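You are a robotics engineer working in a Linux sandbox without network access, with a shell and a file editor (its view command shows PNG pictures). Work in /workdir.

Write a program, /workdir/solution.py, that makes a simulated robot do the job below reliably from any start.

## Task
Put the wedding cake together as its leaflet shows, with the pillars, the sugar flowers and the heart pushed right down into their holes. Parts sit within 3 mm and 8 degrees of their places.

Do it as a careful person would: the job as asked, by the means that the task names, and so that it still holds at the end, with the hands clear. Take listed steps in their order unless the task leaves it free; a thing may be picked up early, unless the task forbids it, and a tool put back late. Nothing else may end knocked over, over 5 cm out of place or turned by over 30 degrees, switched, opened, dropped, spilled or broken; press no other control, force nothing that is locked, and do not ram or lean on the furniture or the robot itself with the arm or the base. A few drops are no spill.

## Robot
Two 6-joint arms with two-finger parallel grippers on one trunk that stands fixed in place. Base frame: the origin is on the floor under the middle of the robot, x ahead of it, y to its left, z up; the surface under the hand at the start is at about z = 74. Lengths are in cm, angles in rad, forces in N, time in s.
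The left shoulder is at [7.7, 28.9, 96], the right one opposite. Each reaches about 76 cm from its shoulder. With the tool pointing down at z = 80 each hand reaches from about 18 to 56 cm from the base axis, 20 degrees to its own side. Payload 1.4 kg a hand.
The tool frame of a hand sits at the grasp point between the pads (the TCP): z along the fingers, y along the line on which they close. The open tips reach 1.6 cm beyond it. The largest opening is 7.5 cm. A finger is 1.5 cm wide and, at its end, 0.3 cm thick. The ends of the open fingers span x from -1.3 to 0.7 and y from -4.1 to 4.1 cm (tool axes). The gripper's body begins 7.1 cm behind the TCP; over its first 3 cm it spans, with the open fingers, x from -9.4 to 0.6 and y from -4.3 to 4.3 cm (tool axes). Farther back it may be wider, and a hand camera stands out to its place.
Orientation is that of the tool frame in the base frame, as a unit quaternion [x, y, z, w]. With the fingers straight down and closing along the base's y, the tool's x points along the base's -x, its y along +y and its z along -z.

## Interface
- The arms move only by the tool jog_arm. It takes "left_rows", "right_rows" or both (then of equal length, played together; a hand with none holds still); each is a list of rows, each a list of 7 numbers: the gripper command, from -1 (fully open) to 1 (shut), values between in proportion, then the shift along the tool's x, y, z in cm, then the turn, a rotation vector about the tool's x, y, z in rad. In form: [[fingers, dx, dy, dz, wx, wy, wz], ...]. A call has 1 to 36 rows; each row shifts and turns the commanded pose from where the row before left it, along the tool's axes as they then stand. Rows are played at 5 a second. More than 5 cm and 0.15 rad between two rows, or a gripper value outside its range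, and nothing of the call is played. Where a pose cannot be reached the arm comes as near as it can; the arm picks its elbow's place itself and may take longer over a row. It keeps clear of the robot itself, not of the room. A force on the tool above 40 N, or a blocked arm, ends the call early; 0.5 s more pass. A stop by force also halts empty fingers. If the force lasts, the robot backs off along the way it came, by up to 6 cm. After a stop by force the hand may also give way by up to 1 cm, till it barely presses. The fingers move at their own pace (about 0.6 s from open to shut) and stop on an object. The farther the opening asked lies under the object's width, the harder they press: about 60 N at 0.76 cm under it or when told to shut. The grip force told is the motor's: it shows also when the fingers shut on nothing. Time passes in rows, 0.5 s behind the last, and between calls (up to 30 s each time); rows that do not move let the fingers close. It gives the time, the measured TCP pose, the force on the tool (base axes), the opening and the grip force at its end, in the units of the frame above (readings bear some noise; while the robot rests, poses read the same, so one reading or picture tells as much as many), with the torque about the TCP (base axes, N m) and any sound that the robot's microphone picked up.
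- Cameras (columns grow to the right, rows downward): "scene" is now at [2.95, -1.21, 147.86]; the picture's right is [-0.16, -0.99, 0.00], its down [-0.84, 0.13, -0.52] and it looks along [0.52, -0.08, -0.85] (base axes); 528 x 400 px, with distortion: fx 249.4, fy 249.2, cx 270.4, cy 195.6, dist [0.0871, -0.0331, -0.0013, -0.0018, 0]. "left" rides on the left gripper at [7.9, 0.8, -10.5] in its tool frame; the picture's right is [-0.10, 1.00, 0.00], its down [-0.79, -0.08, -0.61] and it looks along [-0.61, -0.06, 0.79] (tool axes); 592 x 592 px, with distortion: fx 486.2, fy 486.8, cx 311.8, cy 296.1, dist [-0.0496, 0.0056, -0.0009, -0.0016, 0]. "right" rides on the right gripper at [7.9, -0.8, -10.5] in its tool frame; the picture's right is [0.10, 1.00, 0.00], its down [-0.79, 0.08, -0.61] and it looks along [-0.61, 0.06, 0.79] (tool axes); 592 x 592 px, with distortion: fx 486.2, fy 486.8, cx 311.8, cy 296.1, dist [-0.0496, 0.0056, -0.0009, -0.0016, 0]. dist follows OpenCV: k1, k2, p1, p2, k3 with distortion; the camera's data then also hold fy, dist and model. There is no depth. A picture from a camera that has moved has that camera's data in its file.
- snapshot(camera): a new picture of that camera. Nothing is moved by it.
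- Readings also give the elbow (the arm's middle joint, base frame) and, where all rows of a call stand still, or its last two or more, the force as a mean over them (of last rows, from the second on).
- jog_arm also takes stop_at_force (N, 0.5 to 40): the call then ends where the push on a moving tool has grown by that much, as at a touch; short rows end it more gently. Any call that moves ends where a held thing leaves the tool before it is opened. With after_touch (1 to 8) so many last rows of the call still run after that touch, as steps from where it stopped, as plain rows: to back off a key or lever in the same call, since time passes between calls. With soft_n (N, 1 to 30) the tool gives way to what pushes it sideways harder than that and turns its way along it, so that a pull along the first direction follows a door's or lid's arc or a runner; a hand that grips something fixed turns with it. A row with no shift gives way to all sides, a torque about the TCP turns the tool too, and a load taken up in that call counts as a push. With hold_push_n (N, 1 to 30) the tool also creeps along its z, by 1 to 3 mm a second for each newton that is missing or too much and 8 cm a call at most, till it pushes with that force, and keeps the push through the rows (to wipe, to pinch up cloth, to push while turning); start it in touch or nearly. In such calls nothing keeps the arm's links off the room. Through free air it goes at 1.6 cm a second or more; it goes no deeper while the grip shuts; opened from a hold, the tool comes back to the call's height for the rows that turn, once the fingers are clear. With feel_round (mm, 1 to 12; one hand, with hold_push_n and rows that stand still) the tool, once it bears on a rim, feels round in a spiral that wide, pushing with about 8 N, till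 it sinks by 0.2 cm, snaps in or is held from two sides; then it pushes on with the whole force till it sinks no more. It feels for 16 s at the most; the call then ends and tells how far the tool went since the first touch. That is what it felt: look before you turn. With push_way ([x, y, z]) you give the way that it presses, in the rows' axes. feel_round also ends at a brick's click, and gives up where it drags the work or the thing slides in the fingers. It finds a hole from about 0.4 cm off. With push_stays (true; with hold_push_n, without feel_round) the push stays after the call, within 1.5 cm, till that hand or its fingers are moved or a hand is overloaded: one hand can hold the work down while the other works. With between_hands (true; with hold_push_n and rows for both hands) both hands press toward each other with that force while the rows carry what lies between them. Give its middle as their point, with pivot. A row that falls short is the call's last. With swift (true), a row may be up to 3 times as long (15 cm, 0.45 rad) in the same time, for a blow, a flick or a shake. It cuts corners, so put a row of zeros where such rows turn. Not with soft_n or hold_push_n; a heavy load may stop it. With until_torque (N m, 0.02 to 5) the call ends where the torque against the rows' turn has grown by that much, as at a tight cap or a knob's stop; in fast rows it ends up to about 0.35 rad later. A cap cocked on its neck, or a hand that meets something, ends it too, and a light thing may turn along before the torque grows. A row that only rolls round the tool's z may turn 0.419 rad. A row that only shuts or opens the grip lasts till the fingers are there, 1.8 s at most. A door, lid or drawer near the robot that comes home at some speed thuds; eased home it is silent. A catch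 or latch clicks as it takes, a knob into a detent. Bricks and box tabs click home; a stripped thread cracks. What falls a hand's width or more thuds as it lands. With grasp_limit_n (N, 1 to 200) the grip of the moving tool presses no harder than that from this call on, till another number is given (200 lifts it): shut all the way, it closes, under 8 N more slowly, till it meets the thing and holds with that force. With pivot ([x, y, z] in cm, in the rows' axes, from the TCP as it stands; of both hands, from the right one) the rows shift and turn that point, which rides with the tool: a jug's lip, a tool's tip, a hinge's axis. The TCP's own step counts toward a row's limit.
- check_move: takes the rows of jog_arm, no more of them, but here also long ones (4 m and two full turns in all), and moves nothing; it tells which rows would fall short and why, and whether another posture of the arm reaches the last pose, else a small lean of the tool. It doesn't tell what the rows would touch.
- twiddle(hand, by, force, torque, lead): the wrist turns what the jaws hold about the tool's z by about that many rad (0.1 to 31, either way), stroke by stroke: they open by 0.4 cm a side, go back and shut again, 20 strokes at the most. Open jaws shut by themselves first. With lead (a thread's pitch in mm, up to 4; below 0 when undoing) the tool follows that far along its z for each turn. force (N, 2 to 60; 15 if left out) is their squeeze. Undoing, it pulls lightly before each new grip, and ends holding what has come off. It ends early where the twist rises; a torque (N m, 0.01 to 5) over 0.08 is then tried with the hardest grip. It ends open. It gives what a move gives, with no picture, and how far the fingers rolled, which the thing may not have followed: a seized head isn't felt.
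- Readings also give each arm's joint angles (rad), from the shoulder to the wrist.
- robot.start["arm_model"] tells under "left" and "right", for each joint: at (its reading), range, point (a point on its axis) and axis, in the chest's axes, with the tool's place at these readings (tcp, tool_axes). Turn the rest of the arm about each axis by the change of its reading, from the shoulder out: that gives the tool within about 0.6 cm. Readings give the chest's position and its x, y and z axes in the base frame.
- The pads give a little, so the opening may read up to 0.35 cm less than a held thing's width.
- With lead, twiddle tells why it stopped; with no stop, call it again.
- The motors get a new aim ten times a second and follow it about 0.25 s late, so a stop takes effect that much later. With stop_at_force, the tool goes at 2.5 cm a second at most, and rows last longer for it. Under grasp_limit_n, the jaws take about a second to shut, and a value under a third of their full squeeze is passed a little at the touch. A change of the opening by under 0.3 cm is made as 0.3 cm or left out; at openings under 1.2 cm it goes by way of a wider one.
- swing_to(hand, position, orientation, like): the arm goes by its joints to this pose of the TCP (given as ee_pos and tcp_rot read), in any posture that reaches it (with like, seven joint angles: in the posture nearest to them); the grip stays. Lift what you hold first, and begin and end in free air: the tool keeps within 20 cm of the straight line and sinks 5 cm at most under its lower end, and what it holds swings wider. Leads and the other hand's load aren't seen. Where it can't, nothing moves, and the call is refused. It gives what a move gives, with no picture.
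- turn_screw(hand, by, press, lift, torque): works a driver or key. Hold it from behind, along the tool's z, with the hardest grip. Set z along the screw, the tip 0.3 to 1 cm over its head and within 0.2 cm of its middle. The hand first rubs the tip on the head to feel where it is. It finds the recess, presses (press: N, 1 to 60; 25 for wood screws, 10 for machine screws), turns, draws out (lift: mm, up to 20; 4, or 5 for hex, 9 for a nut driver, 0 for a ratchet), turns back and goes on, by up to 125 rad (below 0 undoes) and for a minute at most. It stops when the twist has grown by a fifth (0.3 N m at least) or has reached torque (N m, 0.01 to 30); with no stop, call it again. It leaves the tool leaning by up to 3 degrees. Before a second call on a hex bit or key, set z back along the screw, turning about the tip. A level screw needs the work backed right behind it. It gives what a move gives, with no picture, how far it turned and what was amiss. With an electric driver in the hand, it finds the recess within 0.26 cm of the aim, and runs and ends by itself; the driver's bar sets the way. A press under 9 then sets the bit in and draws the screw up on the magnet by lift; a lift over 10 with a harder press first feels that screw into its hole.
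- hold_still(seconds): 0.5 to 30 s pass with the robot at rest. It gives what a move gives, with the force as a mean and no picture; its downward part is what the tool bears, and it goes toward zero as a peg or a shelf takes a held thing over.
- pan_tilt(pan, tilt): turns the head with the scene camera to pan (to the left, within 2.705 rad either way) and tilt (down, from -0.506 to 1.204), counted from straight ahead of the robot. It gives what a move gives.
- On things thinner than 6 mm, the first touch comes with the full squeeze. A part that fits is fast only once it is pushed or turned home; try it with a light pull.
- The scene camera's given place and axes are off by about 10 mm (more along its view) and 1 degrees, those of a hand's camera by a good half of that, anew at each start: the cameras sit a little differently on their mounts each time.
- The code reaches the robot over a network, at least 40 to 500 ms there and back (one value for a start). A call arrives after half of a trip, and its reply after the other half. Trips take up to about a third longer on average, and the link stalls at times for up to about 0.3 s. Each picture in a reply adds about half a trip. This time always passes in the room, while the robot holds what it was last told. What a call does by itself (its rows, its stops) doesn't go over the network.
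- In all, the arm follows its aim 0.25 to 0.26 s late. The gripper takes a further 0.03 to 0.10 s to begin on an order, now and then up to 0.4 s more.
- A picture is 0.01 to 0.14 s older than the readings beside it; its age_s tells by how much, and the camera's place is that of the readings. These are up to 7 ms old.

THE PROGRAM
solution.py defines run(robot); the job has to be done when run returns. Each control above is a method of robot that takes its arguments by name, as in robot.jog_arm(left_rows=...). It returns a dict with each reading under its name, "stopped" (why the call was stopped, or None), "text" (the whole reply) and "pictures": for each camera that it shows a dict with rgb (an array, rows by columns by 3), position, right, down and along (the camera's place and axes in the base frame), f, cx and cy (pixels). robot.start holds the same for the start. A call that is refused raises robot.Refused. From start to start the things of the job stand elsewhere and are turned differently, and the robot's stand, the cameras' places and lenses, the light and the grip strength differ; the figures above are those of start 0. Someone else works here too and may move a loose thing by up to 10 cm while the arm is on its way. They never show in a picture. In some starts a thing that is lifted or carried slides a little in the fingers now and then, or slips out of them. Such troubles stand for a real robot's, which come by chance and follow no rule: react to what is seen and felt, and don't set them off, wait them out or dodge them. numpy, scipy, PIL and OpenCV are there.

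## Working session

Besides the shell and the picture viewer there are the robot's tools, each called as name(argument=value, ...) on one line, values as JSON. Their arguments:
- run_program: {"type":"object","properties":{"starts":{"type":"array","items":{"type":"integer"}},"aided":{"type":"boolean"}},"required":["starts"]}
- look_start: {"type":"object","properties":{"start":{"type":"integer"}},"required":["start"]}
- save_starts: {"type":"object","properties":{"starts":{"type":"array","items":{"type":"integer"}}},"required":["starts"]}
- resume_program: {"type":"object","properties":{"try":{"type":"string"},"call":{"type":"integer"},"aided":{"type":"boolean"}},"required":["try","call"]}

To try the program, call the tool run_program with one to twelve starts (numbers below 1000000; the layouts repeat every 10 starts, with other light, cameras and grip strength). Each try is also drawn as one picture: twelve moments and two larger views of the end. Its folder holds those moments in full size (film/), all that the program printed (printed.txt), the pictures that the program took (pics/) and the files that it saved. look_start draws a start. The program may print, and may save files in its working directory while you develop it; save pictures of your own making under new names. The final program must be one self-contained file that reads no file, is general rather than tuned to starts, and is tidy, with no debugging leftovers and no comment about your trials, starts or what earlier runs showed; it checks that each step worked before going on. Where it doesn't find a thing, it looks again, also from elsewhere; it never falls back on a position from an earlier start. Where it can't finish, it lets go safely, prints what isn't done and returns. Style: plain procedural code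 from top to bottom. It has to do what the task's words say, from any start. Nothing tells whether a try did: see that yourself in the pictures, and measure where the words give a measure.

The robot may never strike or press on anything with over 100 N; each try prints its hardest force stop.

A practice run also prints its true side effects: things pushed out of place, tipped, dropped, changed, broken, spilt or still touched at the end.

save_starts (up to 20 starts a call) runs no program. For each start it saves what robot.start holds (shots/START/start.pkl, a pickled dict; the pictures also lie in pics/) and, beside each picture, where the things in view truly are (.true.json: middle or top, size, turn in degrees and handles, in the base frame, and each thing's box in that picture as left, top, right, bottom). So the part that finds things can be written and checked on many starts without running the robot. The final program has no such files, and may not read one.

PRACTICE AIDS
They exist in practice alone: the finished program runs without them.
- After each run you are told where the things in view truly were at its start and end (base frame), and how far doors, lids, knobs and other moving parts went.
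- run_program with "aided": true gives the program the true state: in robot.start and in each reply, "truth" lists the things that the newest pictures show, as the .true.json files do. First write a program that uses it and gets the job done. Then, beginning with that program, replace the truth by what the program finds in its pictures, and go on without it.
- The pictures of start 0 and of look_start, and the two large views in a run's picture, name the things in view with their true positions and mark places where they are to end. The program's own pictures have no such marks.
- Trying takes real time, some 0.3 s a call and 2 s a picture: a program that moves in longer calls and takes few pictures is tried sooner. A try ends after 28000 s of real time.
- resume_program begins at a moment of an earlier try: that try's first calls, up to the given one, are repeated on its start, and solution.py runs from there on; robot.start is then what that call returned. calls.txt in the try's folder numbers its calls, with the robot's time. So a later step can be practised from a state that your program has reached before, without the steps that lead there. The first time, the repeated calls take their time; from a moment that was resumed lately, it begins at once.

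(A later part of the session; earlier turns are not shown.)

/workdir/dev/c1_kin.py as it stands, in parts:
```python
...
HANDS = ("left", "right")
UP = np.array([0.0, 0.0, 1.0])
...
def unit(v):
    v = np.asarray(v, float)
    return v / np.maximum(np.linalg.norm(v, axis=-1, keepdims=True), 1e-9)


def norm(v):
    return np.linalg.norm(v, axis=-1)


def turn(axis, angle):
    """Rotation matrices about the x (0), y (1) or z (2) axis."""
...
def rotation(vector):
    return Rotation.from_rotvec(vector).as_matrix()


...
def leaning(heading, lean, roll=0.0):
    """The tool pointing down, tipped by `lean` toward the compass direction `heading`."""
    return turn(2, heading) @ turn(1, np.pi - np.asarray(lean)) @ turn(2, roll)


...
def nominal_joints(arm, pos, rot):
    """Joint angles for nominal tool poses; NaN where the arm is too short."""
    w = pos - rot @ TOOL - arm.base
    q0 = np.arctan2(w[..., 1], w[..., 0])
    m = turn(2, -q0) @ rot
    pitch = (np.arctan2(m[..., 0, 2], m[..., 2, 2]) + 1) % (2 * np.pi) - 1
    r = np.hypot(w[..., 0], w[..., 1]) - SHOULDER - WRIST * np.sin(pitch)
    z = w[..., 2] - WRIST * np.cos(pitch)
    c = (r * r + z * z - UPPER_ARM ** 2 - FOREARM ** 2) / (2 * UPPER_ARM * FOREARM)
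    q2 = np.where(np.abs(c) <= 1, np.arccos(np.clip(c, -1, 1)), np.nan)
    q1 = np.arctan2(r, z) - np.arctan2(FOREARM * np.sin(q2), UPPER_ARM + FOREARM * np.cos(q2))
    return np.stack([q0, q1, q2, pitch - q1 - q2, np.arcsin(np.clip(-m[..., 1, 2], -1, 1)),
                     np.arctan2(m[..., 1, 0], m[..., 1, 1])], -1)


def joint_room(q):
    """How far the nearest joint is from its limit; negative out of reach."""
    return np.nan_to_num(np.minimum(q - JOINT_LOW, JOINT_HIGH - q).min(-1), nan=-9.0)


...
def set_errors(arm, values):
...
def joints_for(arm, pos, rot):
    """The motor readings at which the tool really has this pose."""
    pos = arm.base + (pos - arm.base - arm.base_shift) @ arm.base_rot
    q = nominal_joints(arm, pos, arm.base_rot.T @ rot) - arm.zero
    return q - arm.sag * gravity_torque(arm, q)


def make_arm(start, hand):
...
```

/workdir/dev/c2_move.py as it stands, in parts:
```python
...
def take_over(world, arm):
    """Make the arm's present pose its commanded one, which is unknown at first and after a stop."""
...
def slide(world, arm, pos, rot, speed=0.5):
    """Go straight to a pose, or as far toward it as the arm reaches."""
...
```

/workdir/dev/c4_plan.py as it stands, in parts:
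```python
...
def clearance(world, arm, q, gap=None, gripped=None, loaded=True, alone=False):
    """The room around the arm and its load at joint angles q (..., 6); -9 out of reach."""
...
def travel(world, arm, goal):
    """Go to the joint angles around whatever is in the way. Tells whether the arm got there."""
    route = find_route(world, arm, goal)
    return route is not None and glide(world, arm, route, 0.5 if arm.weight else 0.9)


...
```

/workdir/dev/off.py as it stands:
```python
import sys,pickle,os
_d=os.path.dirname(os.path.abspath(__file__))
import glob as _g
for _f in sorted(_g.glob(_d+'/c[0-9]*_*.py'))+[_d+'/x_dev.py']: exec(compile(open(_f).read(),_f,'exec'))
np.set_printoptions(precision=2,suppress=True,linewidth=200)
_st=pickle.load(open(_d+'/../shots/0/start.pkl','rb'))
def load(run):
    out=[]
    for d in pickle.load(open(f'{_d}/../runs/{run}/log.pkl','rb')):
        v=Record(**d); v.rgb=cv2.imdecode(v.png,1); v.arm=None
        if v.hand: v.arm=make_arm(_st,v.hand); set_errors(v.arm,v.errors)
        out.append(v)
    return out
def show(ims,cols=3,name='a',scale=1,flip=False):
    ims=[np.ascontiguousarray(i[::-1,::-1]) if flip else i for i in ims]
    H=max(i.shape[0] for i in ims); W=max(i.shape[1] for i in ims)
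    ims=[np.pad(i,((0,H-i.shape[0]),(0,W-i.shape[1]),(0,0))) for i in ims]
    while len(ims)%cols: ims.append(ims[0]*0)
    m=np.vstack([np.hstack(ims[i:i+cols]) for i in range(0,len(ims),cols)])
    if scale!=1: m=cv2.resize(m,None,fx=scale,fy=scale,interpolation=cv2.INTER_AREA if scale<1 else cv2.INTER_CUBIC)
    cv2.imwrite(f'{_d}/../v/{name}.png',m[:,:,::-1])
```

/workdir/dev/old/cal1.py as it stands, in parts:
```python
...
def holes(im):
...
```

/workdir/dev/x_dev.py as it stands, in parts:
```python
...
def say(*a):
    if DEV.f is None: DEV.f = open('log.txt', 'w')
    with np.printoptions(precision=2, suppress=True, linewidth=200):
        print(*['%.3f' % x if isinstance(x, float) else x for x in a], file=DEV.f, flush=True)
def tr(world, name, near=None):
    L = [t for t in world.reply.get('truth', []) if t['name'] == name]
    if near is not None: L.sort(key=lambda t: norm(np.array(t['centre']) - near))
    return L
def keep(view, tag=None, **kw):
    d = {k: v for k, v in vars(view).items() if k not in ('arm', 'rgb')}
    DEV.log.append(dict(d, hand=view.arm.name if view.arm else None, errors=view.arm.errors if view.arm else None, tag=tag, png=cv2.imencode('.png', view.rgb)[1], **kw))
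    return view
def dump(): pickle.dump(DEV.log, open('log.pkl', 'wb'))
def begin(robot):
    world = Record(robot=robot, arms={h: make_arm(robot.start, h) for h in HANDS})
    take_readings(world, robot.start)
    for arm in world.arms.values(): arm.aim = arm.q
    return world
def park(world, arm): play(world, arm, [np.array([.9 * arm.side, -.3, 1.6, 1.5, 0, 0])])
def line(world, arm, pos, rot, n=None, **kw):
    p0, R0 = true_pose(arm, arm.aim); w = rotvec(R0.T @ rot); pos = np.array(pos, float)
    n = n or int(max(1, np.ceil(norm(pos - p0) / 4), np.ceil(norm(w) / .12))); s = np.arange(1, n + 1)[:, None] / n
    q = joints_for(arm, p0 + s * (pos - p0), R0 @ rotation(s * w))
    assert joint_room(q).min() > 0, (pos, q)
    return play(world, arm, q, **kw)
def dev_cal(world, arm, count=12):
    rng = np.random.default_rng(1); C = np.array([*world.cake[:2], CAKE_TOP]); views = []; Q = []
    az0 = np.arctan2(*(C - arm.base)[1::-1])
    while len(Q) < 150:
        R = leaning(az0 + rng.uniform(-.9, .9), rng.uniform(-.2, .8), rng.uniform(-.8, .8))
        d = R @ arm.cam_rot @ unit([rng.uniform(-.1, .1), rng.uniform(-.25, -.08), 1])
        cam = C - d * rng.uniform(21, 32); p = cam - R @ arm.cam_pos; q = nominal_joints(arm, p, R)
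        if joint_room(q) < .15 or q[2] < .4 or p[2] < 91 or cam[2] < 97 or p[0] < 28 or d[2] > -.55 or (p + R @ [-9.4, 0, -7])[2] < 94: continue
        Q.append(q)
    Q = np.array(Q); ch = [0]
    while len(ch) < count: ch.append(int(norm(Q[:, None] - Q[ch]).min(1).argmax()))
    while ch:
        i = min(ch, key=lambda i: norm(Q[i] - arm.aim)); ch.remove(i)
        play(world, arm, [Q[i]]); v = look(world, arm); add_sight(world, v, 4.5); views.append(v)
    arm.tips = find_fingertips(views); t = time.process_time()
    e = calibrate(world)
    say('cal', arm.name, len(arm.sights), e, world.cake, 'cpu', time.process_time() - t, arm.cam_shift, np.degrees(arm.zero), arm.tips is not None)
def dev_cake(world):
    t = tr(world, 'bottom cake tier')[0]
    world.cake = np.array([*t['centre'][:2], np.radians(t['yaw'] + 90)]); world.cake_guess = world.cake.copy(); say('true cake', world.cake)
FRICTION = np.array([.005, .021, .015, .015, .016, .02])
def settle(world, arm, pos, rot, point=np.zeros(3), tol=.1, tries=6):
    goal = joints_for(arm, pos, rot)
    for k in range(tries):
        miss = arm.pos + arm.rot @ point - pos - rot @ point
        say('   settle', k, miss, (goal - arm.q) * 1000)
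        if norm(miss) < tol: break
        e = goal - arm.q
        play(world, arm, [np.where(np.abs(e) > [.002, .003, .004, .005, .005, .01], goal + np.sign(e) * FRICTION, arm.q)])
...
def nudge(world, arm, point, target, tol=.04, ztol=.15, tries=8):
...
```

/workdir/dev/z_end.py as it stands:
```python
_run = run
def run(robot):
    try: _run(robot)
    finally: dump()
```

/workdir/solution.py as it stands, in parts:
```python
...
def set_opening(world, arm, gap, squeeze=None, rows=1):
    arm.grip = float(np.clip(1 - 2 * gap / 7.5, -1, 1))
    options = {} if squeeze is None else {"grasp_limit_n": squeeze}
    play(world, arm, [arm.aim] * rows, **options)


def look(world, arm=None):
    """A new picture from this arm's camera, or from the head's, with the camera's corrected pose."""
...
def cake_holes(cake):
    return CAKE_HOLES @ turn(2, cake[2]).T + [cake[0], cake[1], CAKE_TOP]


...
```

```bash
cd /workdir; cat > dev/c15_parts.py <<'E'


# ---------------------------------------------------------------- the parts

def part_kind(name, count, shape, grip, width, depth, squeeze, lean, symmetry=0):
    """shape: cylinders (from, to, radius) above the foot, the last of which is gripped, at height `grip`.

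    depth: how far it goes into or over its place; lean: the least, best and greatest lean of the hand on it.
    """
    return Record(name=name, count=count, shape=shape, grip=grip, width=width, depth=depth, squeeze=squeeze,
                  lean=lean, symmetry=symmetry)


LARGE_ROSE = part_kind("large rose", 1, ((0, 2.4, 0.25), (2.4, 5.3, 1.9)), 3.9, 3.8, 2.4, 40, (-0.3, 0.45, 1.2))
ROSE = part_kind("rose", 6, ((0, 2.4, 0.25), (2.4, 4.4, 1.35)), 3.45, 2.7, 2.4, 40, (-0.3, 0.45, 1.2))
BUD = part_kind("rosebud", 3, ((0, 2.4, 0.25), (2.4, 4.1, 1.15)), 3.25, 2.3, 2.4, 40, (-0.3, 0.6, 1.3))
HEART = part_kind("heart", 1, ((0, 2.6, 0.3), (2.6, 5.6, 2.1)), 4.6, 4.1, 1.6, 30, (0.1, 0.6, 1.2), 2)
PILLAR = part_kind("pillar", 3, ((0, 12.5, 0.8),), 10.3, 1.6, 3.0, 40, (0.1, 0.45, 1.3))
COLLAR = part_kind("collar", 3, ((0, 1.6, 1.35),), 1.15, 2.7, 3.5, 25, (0.3, 0.55, 0.9))
MIDDLE_TIER = part_kind("middle tier", 1, ((0, 1.0, 5.0), (1.0, 1.4, 6.9), (1.4, 6.7, 6.1), (6.7, 9.5, 0.6)),
                        8.0, 1.2, 1.0, 7, (0.1, 0.5, 0.95), 3)
TOP_TIER = part_kind("top tier", 1, ((0, 5.2, 2.6),), 3.7, 5.0, 2.8, 4, (0.1, 0.5, 1.0))
PINCH = np.array([0.0, 0.0, 0.7])  # the point between the pads at which parts are held


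def make_thing(kind, foot, axis=UP, yaw=0.0):
    return Record(kind=kind, foot=np.array(foot, float), axis=unit(axis), yaw=yaw, seat=None, misses=0)


def tipped_to(axis):
    """The least rotation that takes the vertical to this axis."""
    hinge = np.cross(UP, axis)
    return rotation((unit(hinge) if norm(hinge) > 1e-6 else np.array([1.0, 0, 0])) * np.arctan2(norm(hinge), axis[2]))
E
cat > dev/c5_grasp.py <<'E'


# ---------------------------------------------------------------- choosing postures

HEADINGS = np.radians(np.arange(0, 360, 10.0))


def open_gap(kind):
    return min(kind.width + 1.5, 7.5)


def ease_of(q):
    """A preference for postures away from the joints' limits and from the stretched arm."""
    return np.minimum(joint_room(q), 0.3) + np.minimum(np.nan_to_num(q[..., 2]), 0.7) - 0.1 * np.nan_to_num(np.abs(q[..., 4:])).sum(-1)


def least_room(world, arm, pos, rot, steps, gripped=None):
    """The least room at many tool poses over steps of (rise, way back along the fingers, opening)."""
    room = np.full(len(pos), 9.0)
    for rise, back, gap in steps:
        live = room > -1
        q = joints_for(arm, pos[live] + rise * UP - back * rot[live, :, 2], rot[live])
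        room[live] = np.minimum(room[live], clearance(world, arm, q, gap, gripped, loaded=False, alone=True))
    return room


def hold_at(kind, lean):
    """How a part lies in the tool frame when the hand leans on it by so much."""
    axis = -np.array([np.sin(lean), 0, np.cos(lean)])
    return Record(kind=kind, axis=axis, foot=PINCH - kind.grip * axis)


def seat_postures(world, arm, hold, seat, headings=HEADINGS):
    """The tool's orientations that stand the held part upright over its seat, and how good each is."""
    kind = hold.kind
    rots = turn(2, headings) @ tipped_to(hold.axis * [-1, 1, -1]).T @ turn(1, np.pi)
    pos = seat - rots @ hold.foot
    steps = ((-kind.depth, 0, kind.width + 1), (-kind.depth / 2, 0, kind.width), (0, 0, kind.width),
             (3, 0, kind.width), (-kind.depth, 3.5, kind.width + 1))
    room = least_room(world, arm, pos, rots, steps)
    lowest = clearance_floor = None
    return rots, np.where(room > 0.15, np.minimum(room, 0.6) * 2 + ease_of(joints_for(arm, pos + 3 * UP, rots)), -9)


def grasp_postures(world, arm, thing, leans, headings, rise):
    """The tool's orientations for gripping a part across its axis, and how good each is."""
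    kind = thing.kind
    rots = tipped_to(thing.axis) @ leaning(headings, leans)
    pos = thing.foot + kind.grip * thing.axis - rots @ PINCH
    gap = open_gap(kind)
    room = least_room(world, arm, pos, rots, ((0, 0, gap), (0, 2, gap), (0, 5, gap), (rise, 0, kind.width)), thing)
    return rots, np.where(room > 0.0, np.minimum(room, 0.6) * 2 + ease_of(joints_for(arm, pos, rots)), -9)
E
python3 - <<'E'
s=open('/workdir/dev/old/x_dev_old.py').read()
a=s.index('def begin'); 
s=s[:a]+'''def begin(robot):
    world = Record(robot=robot, arms={h: make_arm(robot.start, h) for h in HANDS}, things=[], fixtures={}, random=np.random.default_rng(0))
    take_readings(world, robot.start)
    for arm in world.arms.values(): take_over(world, arm)
    return world
def restore(robot, run):
    w = begin(robot); a, b, w.cake = pickle.load(open('/workdir/runs/%s/cal.pkl' % run, 'rb'))
    set_errors(w.arms['left'], a); set_errors(w.arms['right'], b); take_readings(w, w.reply)
    return w, w.arms['left'], w.arms['right']
def note(reply):
    t = reply['text'].split('\\n')
    return [x for x in t if not x.startswith(('left_', 'right_', 'chest', 'head pan', 'time_s', 'left joints', 'right joints')) and x.strip()]
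_take = take_readings
def take_readings(world, reply):
    if reply is not getattr(world, 'reply', None) and 'text' in reply and reply is not world.robot.start and (note(reply) or reply['stopped']): say('!!', reply['time_s'], reply['stopped'], note(reply))
    _take(world, reply)
def state(world, arm, name, near, label=''):
    t = tr(world, name, near); t = t[0] if t else {}
    c = np.array(t.get('centre', [0, 0, 0.]))
    say(label, 't', world.reply['time_s'], 'tcp', arm.pos, 'obj', c, 'tilt', t.get('tilt'), 'yaw', t.get('yaw'), 'in tool', (c - arm.pos) @ arm.rot, 'gap', arm.gap, 'gf', world.reply[arm.name + '_grip_force'], 'F', arm.force)
def aim_camera(arm, target, heading, lean, dist, v=-.3):
    R = leaning(heading, lean); d = R @ arm.cam_rot @ unit([0, v, 1])
    return np.array(target) - d * dist - R @ arm.cam_pos, R
def truth_all(world):
    for t in world.reply.get('truth', []): say('    ', t)
def start3(w, mid=(43.7, 23.1, -70)):
    w.fixtures = dict(cake=[(*w.cake[:2], 0, 0, 0, 9.9, 82.2), (*w.cake[:2], 0, 0, 0, 12, 75.2)], block=[(38.3, -30.6, 0, 8.5, 10.5, 0, 77.2)],
        rack=[(43.2, 36.2, -.12, 9.5, 3.5, 0, 77.5)], leaflet=[(66, -33, 0, 11, 17, 0, 82), (68, -33, 0, 9, 17, 0, 90), (70, -33, 0, 8, 17, 0, 101)])
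    T = w.things = [make_thing(PILLAR, [*p, 74.5]) for p in ([37.3, 36.9], [43.2, 36.2], [49.2, 35.6])]
    T += [make_thing(COLLAR, [*p, 74]) for p in ([32.2, 10.3], [29.9, 35.9], [62.3, 21.3])]
    T += [make_thing(MIDDLE_TIER, [*mid[:2], 74], yaw=np.radians(mid[2] + 90)), make_thing(TOP_TIER, [31.9, 24.1, 74])]
    T += [make_thing(ROSE, p) for p in ([49.6, -43, 74], [50.2, -24.1, 74], [27.5, 4.6, 74], [43.8, -28, 74.8])]
    T += [make_thing(BUD, p) for p in ([28.7, -4, 74], [38.3, -28, 74.8], [41.6, -50.2, 74])] + [make_thing(HEART, [43.8, -33.5, 75.6])]
def dev_pick(w, arm, thing, lean, rise, headings=HEADINGS):
    rots, score = grasp_postures(w, arm, thing, lean + 0 * headings, headings, rise); rot = rots[score.argmax()]; kind = thing.kind
    H = thing.foot + kind.grip * thing.axis; p = H - rot @ PINCH; say('pick', kind.name, 'score', score.max(), 'heading', headings[score.argmax()])
    arm.grip = 1 - open_gap(kind) / 3.75
    assert travel(w, arm, joints_for(arm, p - 5 * rot[:, 2], rot)); say('  arrive', arm.pos - p + 5 * rot[:, 2])
    slide(w, arm, p, rot); say('  arrive', arm.pos - p); say('  nudged', nudge(w, arm, PINCH, H, .1))
    set_opening(w, arm, 0, kind.squeeze)
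    w.things = [t for t in w.things if t is not thing]
    arm.load = Record(kind=kind, foot=(thing.foot - arm.pos) @ arm.rot * [1, 0, 1], axis=unit(thing.axis @ arm.rot * [1, 0, 1]))
    if kind is MIDDLE_TIER: take_readings(w, w.robot.hold_still(seconds=1)); arm.weight = 4.0
    slide(w, arm, p + rise * UP, rot, .3); say('  lifted', arm.pos - p, arm.gap)
    return rot
'''
open('/workdir/dev/x_dev.py','w').write(s)
E
sed -i '/lowest = clearance_floor/d' dev/c5_grasp.py
cat > mk <<'E'
#!/bin/bash
cd /workdir; cat dev/c1_kin.py dev/c15_parts.py $(ls dev/c[2-9]*_*.py | sort) dev/x_dev.py "$@" dev/z_end.py > /workdir/solution.py; python3 -m py_compile solution.py; rm -f v/a.png
E
sed -i "s#for _f in sorted(_g.glob(_d+'/c\[0-9\]\*_\*.py'))#for _f in [_d+'/c1_kin.py',_d+'/c15_parts.py']+sorted(_g.glob(_d+'/c[2-9]*_*.py'))#" dev/off.py; head -5 dev/off.py
cat > dev/e11.py <<'E'
def run(robot):
    w, L, R = restore(robot, '006_start3'); start3(w); holes = cake_holes(w.cake); name = 'cake pillar'
    slide(w, L, L.pos + [0, 0, 6], L.rot)
    for thing, hole in zip(w.things[:3], holes[[8, 6, 7]]):
        dev_pick(w, L, thing, .6, 5); state(w, L, name, L.pos, 'lifted'); keep(look(w, L), 'lifted')
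        rots, score = seat_postures(w, L, L.load, hole); rot = rots[score.argmax()]; tip = L.load.foot; say('seat', score.max(), HEADINGS[score.argmax()])
        t = time.process_time(); assert travel(w, L, joints_for(L, hole - rot @ tip + 3 * UP, rot)); say('cpu', time.process_time() - t)
        slide(w, L, hole - rot @ tip + .7 * UP, rot)
        c = np.array(tr(w, name, L.pos)[0]['centre']); tip2 = (c - 6.25 * L.rot @ L.load.axis - L.pos) @ L.rot; say('tip', tip, tip2); tip = tip2
        say(nudge(w, L, tip, hole + [0, 0, .6], .06, .3)); keep(look(w, L), 'over')
        for dz in (.5, 1.5, 2.5, 3.5, 4.5, 5.5):
            slide(w, L, hole - rot @ tip - [0, 0, dz], rot, .3); state(w, L, name, L.pos, 'down %g' % dz); say('     tip', L.pos + L.rot @ tip - hole)
            if (L.pos + L.rot @ tip - hole)[2] + dz > 1.2: break
        thing.foot = np.array([*hole[:2], (L.pos + L.rot @ tip)[2]]); w.things.append(thing); L.load = None
        set_opening(w, L, 3); slide(w, L, L.pos - 5 * L.rot[:, 2], rot); state(w, L, name, hole, 'released'); keep(look(w, L), 'end')
    truth_all(w)
E
./mk dev/e11.py
```

```text
import sys,pickle,os
_d=os.path.dirname(os.path.abspath(__file__))
import glob as _g
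for _f in [_d+'/c1_kin.py',_d+'/c15_parts.py']+sorted(_g.glob(_d+'/c[2-9]*_*.py'))+[_d+'/x_dev.py']: exec(compile(open(_f).read(),_f,'exec'))
np.set_printoptions(precision=2,suppress=True,linewidth=200)
```

resume_program(try="runs/012_start3", call=62, aided=true)

```text
start 3: the program ran to its end; ended at 185 s after 71 calls; force stops 0; side effects: none; picture: runs/017_start3/film.png
truly, at the start (base frame, cm): bottom cake tier middle [45.5, -5.0, 78.1], turned -90.0 degrees; middle cake tier middle [50.0, 17.9, 78.7], turned -71.0 degrees; top cake tier middle [31.9, 24.1, 76.6], turned -147.0 degrees; cake pillar middle [37.3, 36.9, 80.7], turned -97.0 degrees; pillar collar middle [62.3, 21.3, 74.8], turned -114.0 degrees; cake pillar middle [43.2, 36.2, 80.7], turned -97.0 degrees; pillar collar middle [32.2, 10.3, 74.8], turned 9.0 degrees; cake pillar middle [49.2, 35.6, 80.7], turned -97.0 degrees; pillar collar middle [29.9, 35.9, 74.8], turned 8.0 degrees; sugar rose middle [49.6, -43.0, 76.2], turned 149.0 degrees; sugar rose middle [50.2, -24.1, 76.2], turned -104.0 degrees; sugar rose middle [28.6, -50.0, 75.0], turned -96.0 degrees; sugar rose middle [27.5, 4.6, 76.2], turned -7.0 degrees; sugar rose middle [32.9, -42.2, 76.1], turned 58.0 degrees; sugar rose middle [43.8, -28.0, 77.0], turned -90.0 degrees; sugar rosebud middle [28.7, -4.0, 76.1], turned -23.0 degrees
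truly, at the end (base frame, cm): bottom cake tier middle [45.5, -5.0, 78.1], turned -90.0 degrees; middle cake tier middle [43.7, 23.1, 78.7], turned -70.0 degrees; top cake tier middle [31.9, 24.1, 76.6], turned -147.0 degrees; cake pillar middle [43.2, -9.0, 81.4], turned -156.0 degrees; cake pillar middle [50.1, -5.0, 81.4], turned -146.0 degrees; pillar collar middle [32.2, 10.3, 74.8], turned 9.0 degrees; cake pillar middle [43.2, -1.0, 81.5], turned -146.0 degrees; pillar collar middle [29.9, 35.9, 74.8], turned 8.0 degrees; sugar rose middle [49.6, -43.0, 76.2], turned 149.0 degrees; sugar rose middle [50.2, -24.1, 76.2], turned -104.0 degrees; sugar rose middle [28.6, -50.0, 75.0], turned -96.0 degrees; sugar rose middle [27.5, 4.6, 76.2], turned -7.0 degrees; sugar rose middle [32.9, -42.2, 76.1], turned 58.0 degrees; sugar rose middle [43.8, -28.0, 77.0], turned -90.0 degrees; sugar rosebud middle [28.7, -4.0, 76.1], turned -23.0 degrees; sugar rosebud middle [41.6, -50.2, 76.0], turned -54.0 degrees
```

```bash
cd /workdir; cat runs/017_start3/log.txt | cut -c1-200 | grep -v "'name': '\(sugar\|pillar c\)"
```

```text
pick pillar score 2.193 heading 0.175
  arrive [-0.13 -0.07 -0.06]
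  arrive [-0.29 -0.06 -0.33]
  nudged [ 0.09 -0.01  0.15]
  lifted [-0.14  0.01  4.68] 1.500
lifted t 86.600 tcp [36.77 36.85 90.06] obj [36.9 36.9 85.6] tilt 0 yaw -96.000 in tool [2.37 0.05 3.77] gap 1.500 gf 35.400 F [ 0.4  0.4 -1.5]
seat 2.190 5.411
cpu 0.207
tip [5.57 0.   9.18] [5.77 0.   8.96]
[ 0.   -0.04 -0.24]
down 0.5 t 98.500 tcp [42.95 -8.67 92.84] obj [43.1 -8.8 88.5] tilt 1 yaw -156.000 in tool [2.28 0.05 3.7 ] gap 1.500 gf 35.100 F [-3.3  2.3 -1.2]
     tip [-0.08 -0.05 -0.01]
down 1.5 t 100.300 tcp [42.93 -8.67 91.94] obj [43.1 -8.9 87.6] tilt 1 yaw -156.000 in tool [2.21 0.   3.74] gap 1.500 gf 34.800 F [ 0.7 -0.9  0.7]
     tip [-0.09 -0.08 -0.91]
down 2.5 t 102.100 tcp [43.   -8.67 90.76] obj [43.2 -8.9 86.4] tilt 1 yaw -156.000 in tool [2.2  0.02 3.78] gap 1.500 gf 35.100 F [-4.2  3.5 -1.7]
     tip [-0.01 -0.06 -2.09]
down 3.5 t 103.900 tcp [42.97 -8.71 89.66] obj [43.2 -8.9 85.3] tilt 0 yaw -156.000 in tool [2.19 0.06 3.78] gap 1.500 gf 35.500 F [-0.3  0.3  0.8]
     tip [-0.08 -0.06 -3.19]
down 4.5 t 105.700 tcp [42.96 -8.73 88.84] obj [43.2 -9.  84.4] tilt 1 yaw -156.000 in tool [2.19 0.02 3.87] gap 1.500 gf 34.900 F [-2.8  3.4 -1.3]
     tip [-0.07 -0.11 -4.01]
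down 5.5 t 107.500 tcp [42.94 -8.69 87.54] obj [43.2 -8.9 83.1] tilt 0 yaw -156.000 in tool [2.2  0.08 3.87] gap 1.500 gf 35.200 F [ 1.8 -0.6  1.4]
     tip [-0.14 -0.02 -5.31]
released t 110.300 tcp [41.17 -6.76 91.22] obj [43.2 -8.9 81.5] tilt 0 yaw -156.000 in tool [2.93 0.24 9.72] gap 3.000 gf 0.000 F [-0.2 -0.8 -0.6]
pick pillar score 2.198 heading 0.175
  arrive [-0.5   0.07 -0.55]
  arrive [-0.31  0.07 -0.23]
  nudged [ 0.   -0.02  0.09]
  lifted [-0.09  0.09  4.6 ] 1.500
lifted t 121.200 tcp [42.72 36.23 89.98] obj [43.  36.2 85.6] tilt 0 yaw -96.000 in tool [ 2.22 -0.09  3.78] gap 1.500 gf 36.400 F [ 0.4 -0.3  0. ]
seat 2.086 5.585
cpu 0.102
tip [ 5.75 -0.    9.14] [ 5.73 -0.04  8.74]
[ 0.02  0.02 -0.12]
down 0.5 t 135.000 tcp [49.86 -4.64 92.59] obj [50.  -4.9 88.4] tilt 1 yaw -146.000 in tool [ 2.15 -0.1   3.6 ] gap 1.500 gf 36.900 F [-1.2  0.5  0.8]
     tip [-0.02 -0.05 -0.06]
down 1.5 t 136.800 tcp [49.84 -4.64 91.37] obj [50.  -4.9 87.1] tilt 1 yaw -146.000 in tool [ 2.19 -0.09  3.67] gap 1.500 gf 35.700 F [-2.5  1.5 -0.9]
     tip [-0.04 -0.05 -1.28]
down 2.5 t 138.400 tcp [49.81 -4.62 90.61] obj [50.  -4.9 86.4] tilt 1 yaw -146.000 in tool [ 2.13 -0.09  3.65] gap 1.500 gf 36.800 F [-1.7  0.1 -1.2]
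     tip [-0.06 -0.03 -2.03]
down 3.5 t 140.200 tcp [49.82 -4.63 89.4 ] obj [50.  -4.9 85.1] tilt 1 yaw -146.000 in tool [ 2.18 -0.09  3.72] gap 1.500 gf 36.700 F [-2.9  1.6 -1.5]
     tip [-0.07 -0.02 -3.24]
down 4.5 t 142.100 tcp [49.76 -4.67 88.71] obj [50.  -4.9 84.5] tilt 1 yaw -146.000 in tool [ 2.12 -0.02  3.65] gap 1.500 gf 36.700 F [-2.2  2.9 -1. ]
     tip [-0.11 -0.06 -3.93]
down 5.5 t 143.900 tcp [49.85 -4.7  87.62] obj [50.1 -5.  83.4] tilt 0 yaw -146.000 in tool [ 2.07 -0.06  3.7 ] gap 1.500 gf 36.700 F [ 1.5 -1.5  0.2]
     tip [-0.07 -0.08 -5.02]
released t 146.700 tcp [47.74 -3.01 91.21] obj [50.1 -5.  81.5] tilt 0 yaw -146.000 in tool [2.84 0.03 9.79] gap 3.000 gf 0.000 F [ 0.1 -1.3 -0.8]
pick pillar score 2.192 heading 0.175
  arrive [-0.29  0.03 -0.34]
  arrive [-0.29  0.03 -0.01]
  nudged [ 0.02  0.04 -0.09]
  lifted [-0.1  -0.07  4.25] 1.500
lifted t 159.700 tcp [48.71 35.47 89.62] obj [49.  35.5 85.1] tilt 1 yaw -97.000 in tool [ 2.25 -0.01  3.93] gap 1.500 gf 35.500 F [ 1.5  1.1 -1.4]
seat 2.198 5.585
cpu 0.334
tip [5.86 0.   9.28] [5.56 0.09 9.06]
[-0.03  0.02  0.14]
down 0.5 t 172.300 tcp [42.67 -0.44 92.29] obj [43.1 -0.9 88.2] tilt 0 yaw -146.000 in tool [ 1.77 -0.09  3.74] gap 1.500 gf 35.600 F [ 1.  -0.6  0.3]
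     tip [ 0.    0.22 -0.53]
down 1.5 t 173.900 tcp [42.67 -0.49 91.66] obj [43.1 -0.9 87.4] tilt 1 yaw -146.000 in tool [ 1.93 -0.05  3.85] gap 1.500 gf 35.900 F [ 1.  -1.1  0.5]
     tip [ 0.06  0.12 -1.15]
down 2.5 t 175.700 tcp [42.64 -0.49 90.63] obj [43.1 -0.9 86.3] tilt 1 yaw -146.000 in tool [ 1.96 -0.03  3.91] gap 1.500 gf 35.300 F [-2.1  2.1 -0.9]
     tip [ 0.05  0.09 -2.18]
down 3.5 t 177.500 tcp [42.68 -0.52 89.6 ] obj [43.2 -0.9 85.3] tilt 1 yaw -146.000 in tool [1.91 0.04 3.9 ] gap 1.500 gf 35.600 F [-0.6  0.5 -0.2]
     tip [ 0.08  0.07 -3.21]
down 4.5 t 179.600 tcp [42.63 -0.51 88.54] obj [43.2 -0.9 84.2] tilt 1 yaw -146.000 in tool [1.89 0.05 3.97] gap 1.500 gf 35.800 F [-1.6  0.8 -0.3]
     tip [ 0.02  0.11 -4.27]
down 5.5 t 181.400 tcp [42.63 -0.54 87.67] obj [43.2 -1.  83.3] tilt 0 yaw -146.000 in tool [1.86 0.01 4.02] gap 1.500 gf 36.000 F [ 1.1 -0.9  0.3]
     tip [-0.03  0.09 -5.14]
released t 184.700 tcp [40.67  1.27 91.54] obj [43.2 -1.  81.5] tilt 0 yaw -146.000 in tool [ 2.8  -0.14 10.22] gap 3.000 gf 0.100 F [ 1.8 -1.9 -0.1]
     {'name': 'bottom cake tier', 'centre': [45.5, -5.0, 78.1], 'size': [24.0, 24.0, 8.2], 'yaw': -90.0, 'tilt': 0, 'foot_top_z': [74.0, 82.2]}
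     {'name': 'middle cake tier', 'centre': [43.7, 23.1, 78.7], 'size': [13.8, 13.8, 9.5], 'yaw': -70.0, 'tilt': 0, 'foot_top_z': [74.0, 83.5]}
     {'name': 'top cake tier', 'centre': [31.9, 24.1, 76.6], 'size': [5.5, 5.5, 5.2], 'yaw': -147.0, 'tilt': 0, 'foot_top_z': [74.0, 79.2]}
     {'name': 'cake pillar', 'centre': [43.2, -9.0, 81.4], 'size': [1.6, 1.6, 12.5], 'yaw': -156.0, 'tilt': 0, 'foot_top_z': [75.2, 87.7]}
     {'name': 'cake pillar', 'centre': [50.1, -5.0, 81.4], 'size': [1.6, 1.6, 12.5], 'yaw': -146.0, 'tilt': 0, 'foot_top_z': [75.2, 87.7]}
     {'name': 'cake pillar', 'centre': [43.2, -1.0, 81.5], 'size': [1.6, 1.6, 12.5], 'yaw': -146.0, 'tilt': 0, 'foot_top_z': [75.2, 87.7]}
```

```bash
cd /workdir; tail -2 runs/017_start3/calls.txt; cat > dev/e12.py <<'E'
def run(robot):
    w, L, R = restore(robot, '006_start3'); start3(w); holes = cake_holes(w.cake); name = 'middle cake tier'
    for thing, hole in zip(w.things[:3], holes[[8, 6, 7]]): thing.foot = np.array([*hole[:2], 75.2])
    thing = w.things[6]; C = np.array([45.5, -5, 87.7])
    say(travel(w, R, joints_for(R, *aim_camera(R, C, 1.0, .8, 33, -.2))))
    rot0 = dev_pick(w, L, thing, .5, 3, np.array([-.3])); state(w, L, name, L.pos, 'lifted'); keep(look(w, L), 'lifted'); say(tr(w, name))
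    rot = turn(2, np.radians(-90 - tr(w, name)[0]['yaw'])) @ rot0; tip = L.load.foot
    say(travel(w, L, joints_for(L, C - rot @ tip + 2.5 * UP, rot))); slide(w, L, C - rot @ tip + .7 * UP, rot, .3)
    for k in range(2):
        t = tr(w, name)[0]; tip = (np.array(t['centre']) - 4.75 * UP - L.pos) @ L.rot; rot = turn(2, np.radians(-90 - t['yaw'])) @ L.rot
        slide(w, L, C - rot @ tip + .5 * UP, rot, .3); say(nudge(w, L, tip, C + [0, 0, .4], .06, .2)); state(w, L, name, L.pos, 'over')
    keep(look(w, L), 'over'); keep(look(w, R), 'over')
    for dz in (.3, .8, 1.3, 1.8):
        slide(w, L, C - rot @ tip - [0, 0, dz], rot, .3); state(w, L, name, L.pos, 'down %g' % dz); keep(look(w, R), 'down')
    L.weight = 0; L.load = None; set_opening(w, L, 3); state(w, L, name, C, 'released'); keep(look(w, R), 'rel')
    slide(w, L, L.pos - 5 * L.rot[:, 2], rot); state(w, L, name, C, 'released'); keep(look(w, L), 'end'); keep(look(w, R), 'end')
E
./mk dev/e12.py
```

```text
132 184.7 s jog_arm
133 184.8 s snapshot
```

resume_program(try="runs/017_start3", call=133, aided=true)

```text
start 3: the program crashed; ended at 234 s after 30 calls; force stops 0; side effects: none; picture: runs/018_start3/film.png
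truly, at the start (base frame, cm): bottom cake tier middle [45.5, -5.0, 78.1], turned -90.0 degrees; middle cake tier middle [50.0, 17.9, 78.7], turned -71.0 degrees; top cake tier middle [31.9, 24.1, 76.6], turned -147.0 degrees; cake pillar middle [37.3, 36.9, 80.7], turned -97.0 degrees; pillar collar middle [62.3, 21.3, 74.8], turned -114.0 degrees; cake pillar middle [43.2, 36.2, 80.7], turned -97.0 degrees; pillar collar middle [32.2, 10.3, 74.8], turned 9.0 degrees; cake pillar middle [49.2, 35.6, 80.7], turned -97.0 degrees; pillar collar middle [29.9, 35.9, 74.8], turned 8.0 degrees; sugar rose middle [49.6, -43.0, 76.2], turned 149.0 degrees; sugar rose middle [50.2, -24.1, 76.2], turned -104.0 degrees; sugar rose middle [28.6, -50.0, 75.0], turned -96.0 degrees; sugar rose middle [27.5, 4.6, 76.2], turned -7.0 degrees; sugar rose middle [32.9, -42.2, 76.1], turned 58.0 degrees; sugar rose middle [43.8, -28.0, 77.0], turned -90.0 degrees; sugar rosebud middle [28.7, -4.0, 76.1], turned -23.0 degrees
truly, at the end (base frame, cm): bottom cake tier middle [45.5, -5.0, 78.1], turned -90.0 degrees; middle cake tier middle [43.0, 23.0, 78.7], turned -62.0 degrees; top cake tier middle [31.9, 24.1, 76.6], turned -147.0 degrees; cake pillar middle [43.2, -9.0, 81.4], turned -156.0 degrees; pillar collar middle [62.3, 21.3, 74.8], turned -114.0 degrees; cake pillar middle [50.1, -5.0, 81.4], turned -146.0 degrees; pillar collar middle [32.2, 10.3, 74.8], turned 9.0 degrees; cake pillar middle [43.2, -1.0, 81.5], turned -146.0 degrees; pillar collar middle [29.9, 35.9, 74.8], turned 8.0 degrees; sugar rose middle [49.6, -43.0, 76.2], turned 149.0 degrees; sugar rose middle [50.2, -24.1, 76.2], turned -104.0 degrees; sugar rose middle [28.6, -50.0, 75.0], turned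 -96.0 degrees; sugar rose middle [27.5, 4.6, 76.2], turned -7.0 degrees; sugar rose middle [32.9, -42.2, 76.1], turned 58.0 degrees; sugar rosebud middle [28.7, -4.0, 76.1], turned -23.0 degrees; sugar rosebud middle [41.6, -50.2, 76.0], turned -54.0 degrees
Traceback (most recent call last):
  File "solution.py", line 758, in run
    try: _run(robot)
         ~~~~^^^^^^^
  File "solution.py", line 753, in run
    slide(w, L, C - rot @ tip - [0, 0, dz], rot, .3); state(w, L, name, L.pos, 'down %g' % dz); keep(look(w, R), 'down')
    ~~~~~^^^^^^^^^^^^^^^^^^^^^^^^^^^^^^^^^^^^^^^^^^^
  File "solution.py", line 288, in slide
    way = straight_way(arm, arm.q, goal, 7)[1:]
          ~~~~~~~~~~~~^^^^^^^^^^^^^^^^^^^^^
  File "solution.py", line 276, in straight_way
    turns = rotvec(np.nan_to_num(np.swapaxes(r, -1, -2) @ r_goal).reshape(-1, 3, 3)).reshape(p.shape)
            ~~~~~~^^^^^^^^^^^^^^^^^^^^^^^^^^^^^^^^^^^^^^^^^^^^^^^^^^^^^^^^^^^^^^^^^^
  File "solution.py", line 58, in rotvec
    return Rotation.from_matrix(matrix).as_rotvec()
           ~~~~~~~~~~~~~~~~~~~~^^^^^^^^
  File "scipy/spatial/transform/_rotation.pyx", line 1143, in scipy.spatial.transform._rotation.Rotation.from_matrix
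ValueError: Non-positive determinant (left-handed or null coordinate frame) in rotation matrix 0: [[0. 0. 0.]
 [0. 0. 0.]
 [0. 0. 0.]].
```

```bash
cd /workdir; cat runs/018_start3/log.txt | cut -c1-200;  dev/o <<'E'
V=load('018_start3'); print([(i,v.tag,v.hand) for i,v in enumerate(V)])
show([v.rgb for v in V],5,flip=True,scale=.65)
E
```

```text
True
pick middle tier score 1.689 heading -0.300
  arrive [-0.37  0.08 -0.35]
  arrive [-0.39  0.07 -0.08]
  nudged [-0.05 -0.08 -0.05]
  lifted [-0.38  0.13  2.35] 1.020
lifted t 202.400 tcp [43.   23.33 84.97] obj [43.  23.3 80. ] tilt 1 yaw -62.000 in tool [ 2.31 -0.    4.4 ] gap 1.020 gf 4.300 F [-0.6 -0.8 -6.2]
[{'name': 'middle cake tier', 'centre': [43.0, 23.3, 80.0], 'size': [13.8, 13.8, 9.5], 'yaw': -62.0, 'tilt': 1, 'foot_top_z': [75.2, 84.8]}]
!! 205.600 stopped in row 4 (left hand): the held thing left the tool; the commanded pose is now the measured one ['stopped in row 4 (left hand): the held thing left the tool; the commanded pose is no
False
[-9.15 -4.17 -6.91]
over t 223.300 tcp [ 33.09  -4.59 126.65] obj [43.  23.  78.7] tilt 0 yaw -62.000 in tool [55.53  4.42 -7.47] gap 0.000 gf 39.900 F [-2.3  0.8 -2.7]
[nan nan nan]
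over t 233.300 tcp [nan nan nan] obj [43.  23.  78.7] tilt 0 yaw -62.000 in tool [nan nan nan] gap 0.000 gf 40.200 F [ 1.1 -1.9  0.8]
[(0, 'lifted', 'left'), (1, 'over', 'left'), (2, 'over', 'right')]
```

```bash
cd /workdir; sed -i 's/np.where(np.abs(c) <= 1, /np.where(np.abs(c) <= 1.003, /' dev/c1_kin.py; sed -i 's/8.0, 1.2, 1.0, 7, /8.0, 1.2, 1.0, 11, /; s/10.3, 1.6, 3.0, 40/9.6, 1.6, 7.0, 40/' dev/c15_parts.py; sed -i 's/    say(travel(w, L, joints_for(L, C - rot @ tip + 2.5 \* UP, rot)));/    assert travel(w, L, joints_for(L, C - rot @ tip + 2.5 * UP, rot));/' dev/e12.py; ./mk dev/e12.py
```

```text
(no output)
```

resume_program(try="runs/017_start3", call=133, aided=true)

```text
start 3: the program ran to its end; ended at 232 s after 36 calls; force stops 0; side effects: none; picture: runs/019_start3/film.png
truly, at the start (base frame, cm): bottom cake tier middle [45.5, -5.0, 78.1], turned -90.0 degrees; middle cake tier middle [50.0, 17.9, 78.7], turned -71.0 degrees; top cake tier middle [31.9, 24.1, 76.6], turned -147.0 degrees; cake pillar middle [37.3, 36.9, 80.7], turned -97.0 degrees; pillar collar middle [62.3, 21.3, 74.8], turned -114.0 degrees; cake pillar middle [43.2, 36.2, 80.7], turned -97.0 degrees; pillar collar middle [32.2, 10.3, 74.8], turned 9.0 degrees; cake pillar middle [49.2, 35.6, 80.7], turned -97.0 degrees; pillar collar middle [29.9, 35.9, 74.8], turned 8.0 degrees; sugar rose middle [49.6, -43.0, 76.2], turned 149.0 degrees; sugar rose middle [50.2, -24.1, 76.2], turned -104.0 degrees; sugar rose middle [28.6, -50.0, 75.0], turned -96.0 degrees; sugar rose middle [27.5, 4.6, 76.2], turned -7.0 degrees; sugar rose middle [32.9, -42.2, 76.1], turned 58.0 degrees; sugar rose middle [43.8, -28.0, 77.0], turned -90.0 degrees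; sugar rosebud middle [28.7, -4.0, 76.1], turned -23.0 degrees
truly, at the end (base frame, cm): bottom cake tier middle [45.5, -5.0, 78.1], turned -90.0 degrees; middle cake tier middle [45.9, -5.9, 92.1], turned -85.0 degrees; top cake tier middle [31.9, 24.1, 76.6], turned -147.0 degrees; cake pillar middle [43.1, -9.0, 81.4], turned -159.0 degrees; pillar collar middle [62.3, 21.3, 74.8], turned -114.0 degrees; cake pillar middle [50.1, -5.1, 81.5], turned -144.0 degrees; pillar collar middle [32.2, 10.3, 74.8], turned 9.0 degrees; cake pillar middle [43.2, -1.1, 81.5], turned -145.0 degrees; pillar collar middle [29.9, 35.9, 74.8], turned 8.0 degrees; sugar rose middle [49.6, -43.0, 76.2], turned 149.0 degrees; sugar rose middle [50.2, -24.1, 76.2], turned -104.0 degrees; sugar rose middle [28.6, -50.0, 75.0], turned -96.0 degrees; sugar rose middle [27.5, 4.6, 76.2], turned -7.0 degrees; sugar rose middle [32.9, -42.2, 76.1], turned 58.0 degrees; sugar rose middle [43.8, -28.0, 77.0], turned -90.0 degrees; sugar rosebud middle [28.7, -4.0, 76.1], turned -23.0 degrees
```

```bash
cd /workdir; cat runs/019_start3/log.txt | cut -c1-200;  dev/o <<'E'
V=load('019_start3'); print([(i,v.tag,v.hand) for i,v in enumerate(V)])
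show([v.rgb for v in V],5,flip=True,scale=.65)
E
```

```text
True
pick middle tier score 1.689 heading -0.300
  arrive [-0.26  0.08 -0.25]
  arrive [-0.4   0.12 -0.02]
  nudged [-0.07 -0.05 -0.15]
  lifted [-0.34  0.11  2.37] 0.970
lifted t 201.200 tcp [43.03 23.31 84.99] obj [43.  23.3 81.1] tilt 2 yaw -69.000 in tool [ 1.84 -0.01  3.42] gap 0.970 gf 7.400 F [ 0.2 -0.2 -5. ]
[{'name': 'middle cake tier', 'centre': [43.0, 23.3, 81.1], 'size': [13.8, 13.8, 9.5], 'yaw': -69.0, 'tilt': 2, 'foot_top_z': [76.1, 86.1]}]
[ 0.04 -0.01  0.07]
over t 215.200 tcp [45.71 -5.19 96.51] obj [45.5 -4.9 92.9] tilt 2 yaw -90.000 in tool [1.94 0.07 3.06] gap 0.970 gf 8.400 F [ 3.3 -2.4 -2.9]
[-0.03  0.02 -0.06]
over t 220.500 tcp [45.76 -5.27 96.52] obj [45.3 -5.  92.9] tilt 2 yaw -90.000 in tool [ 2.11 -0.08  2.99] gap 0.970 gf 7.800 F [ 2.3 -1.3 -3.3]
down 0.3 t 222.700 tcp [45.71 -5.38 96.06] obj [45.6 -5.1 92.4] tilt 0 yaw -88.000 in tool [1.9  0.14 3.14] gap 0.970 gf 7.300 F [ 3.9 -3.1 -0.3]
down 0.8 t 224.500 tcp [45.89 -5.46 96.04] obj [45.7 -5.3 92.4] tilt 0 yaw -87.000 in tool [ 1.93 -0.    3.1 ] gap 0.970 gf 7.200 F [ 0.1  0.2 -1.1]
down 1.3 t 226.400 tcp [46.01 -5.6  95.98] obj [45.8 -5.4 92.4] tilt 0 yaw -87.000 in tool [1.97 0.02 3.  ] gap 0.970 gf 7.800 F [ 1.7 -1.3  0.5]
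down 1.8 t 228.400 tcp [46.24 -5.83 95.92] obj [46.  -5.6 92.4] tilt 1 yaw -86.000 in tool [2.02 0.03 2.9 ] gap 0.970 gf 8.100 F [ 1.5 -0.7  1.8]
released t 229.500 tcp [46.13 -5.77 95.98] obj [45.9 -6.  92.1] tilt 7 yaw -85.000 in tool [ 1.92 -0.32  3.38] gap 2.980 gf 0.100 F [-4.1  4.2 -2.7]
released t 231.800 tcp [ 44.44  -4.37 100.31] obj [45.9 -5.9 92.1] tilt 7 yaw -85.000 in tool [ 1.87 -0.22  8.27] gap 2.980 gf 0.200 F [ 0.5 -0.5 -0.8]
[(0, 'lifted', 'left'), (1, 'over', 'left'), (2, 'over', 'right'), (3, 'down', 'right'), (4, 'down', 'right'), (5, 'down', 'right'), (6, 'down', 'right'), (7, 'rel', 'right'), (8, 'end', 'left'), (9, 'end', 'right')]
```

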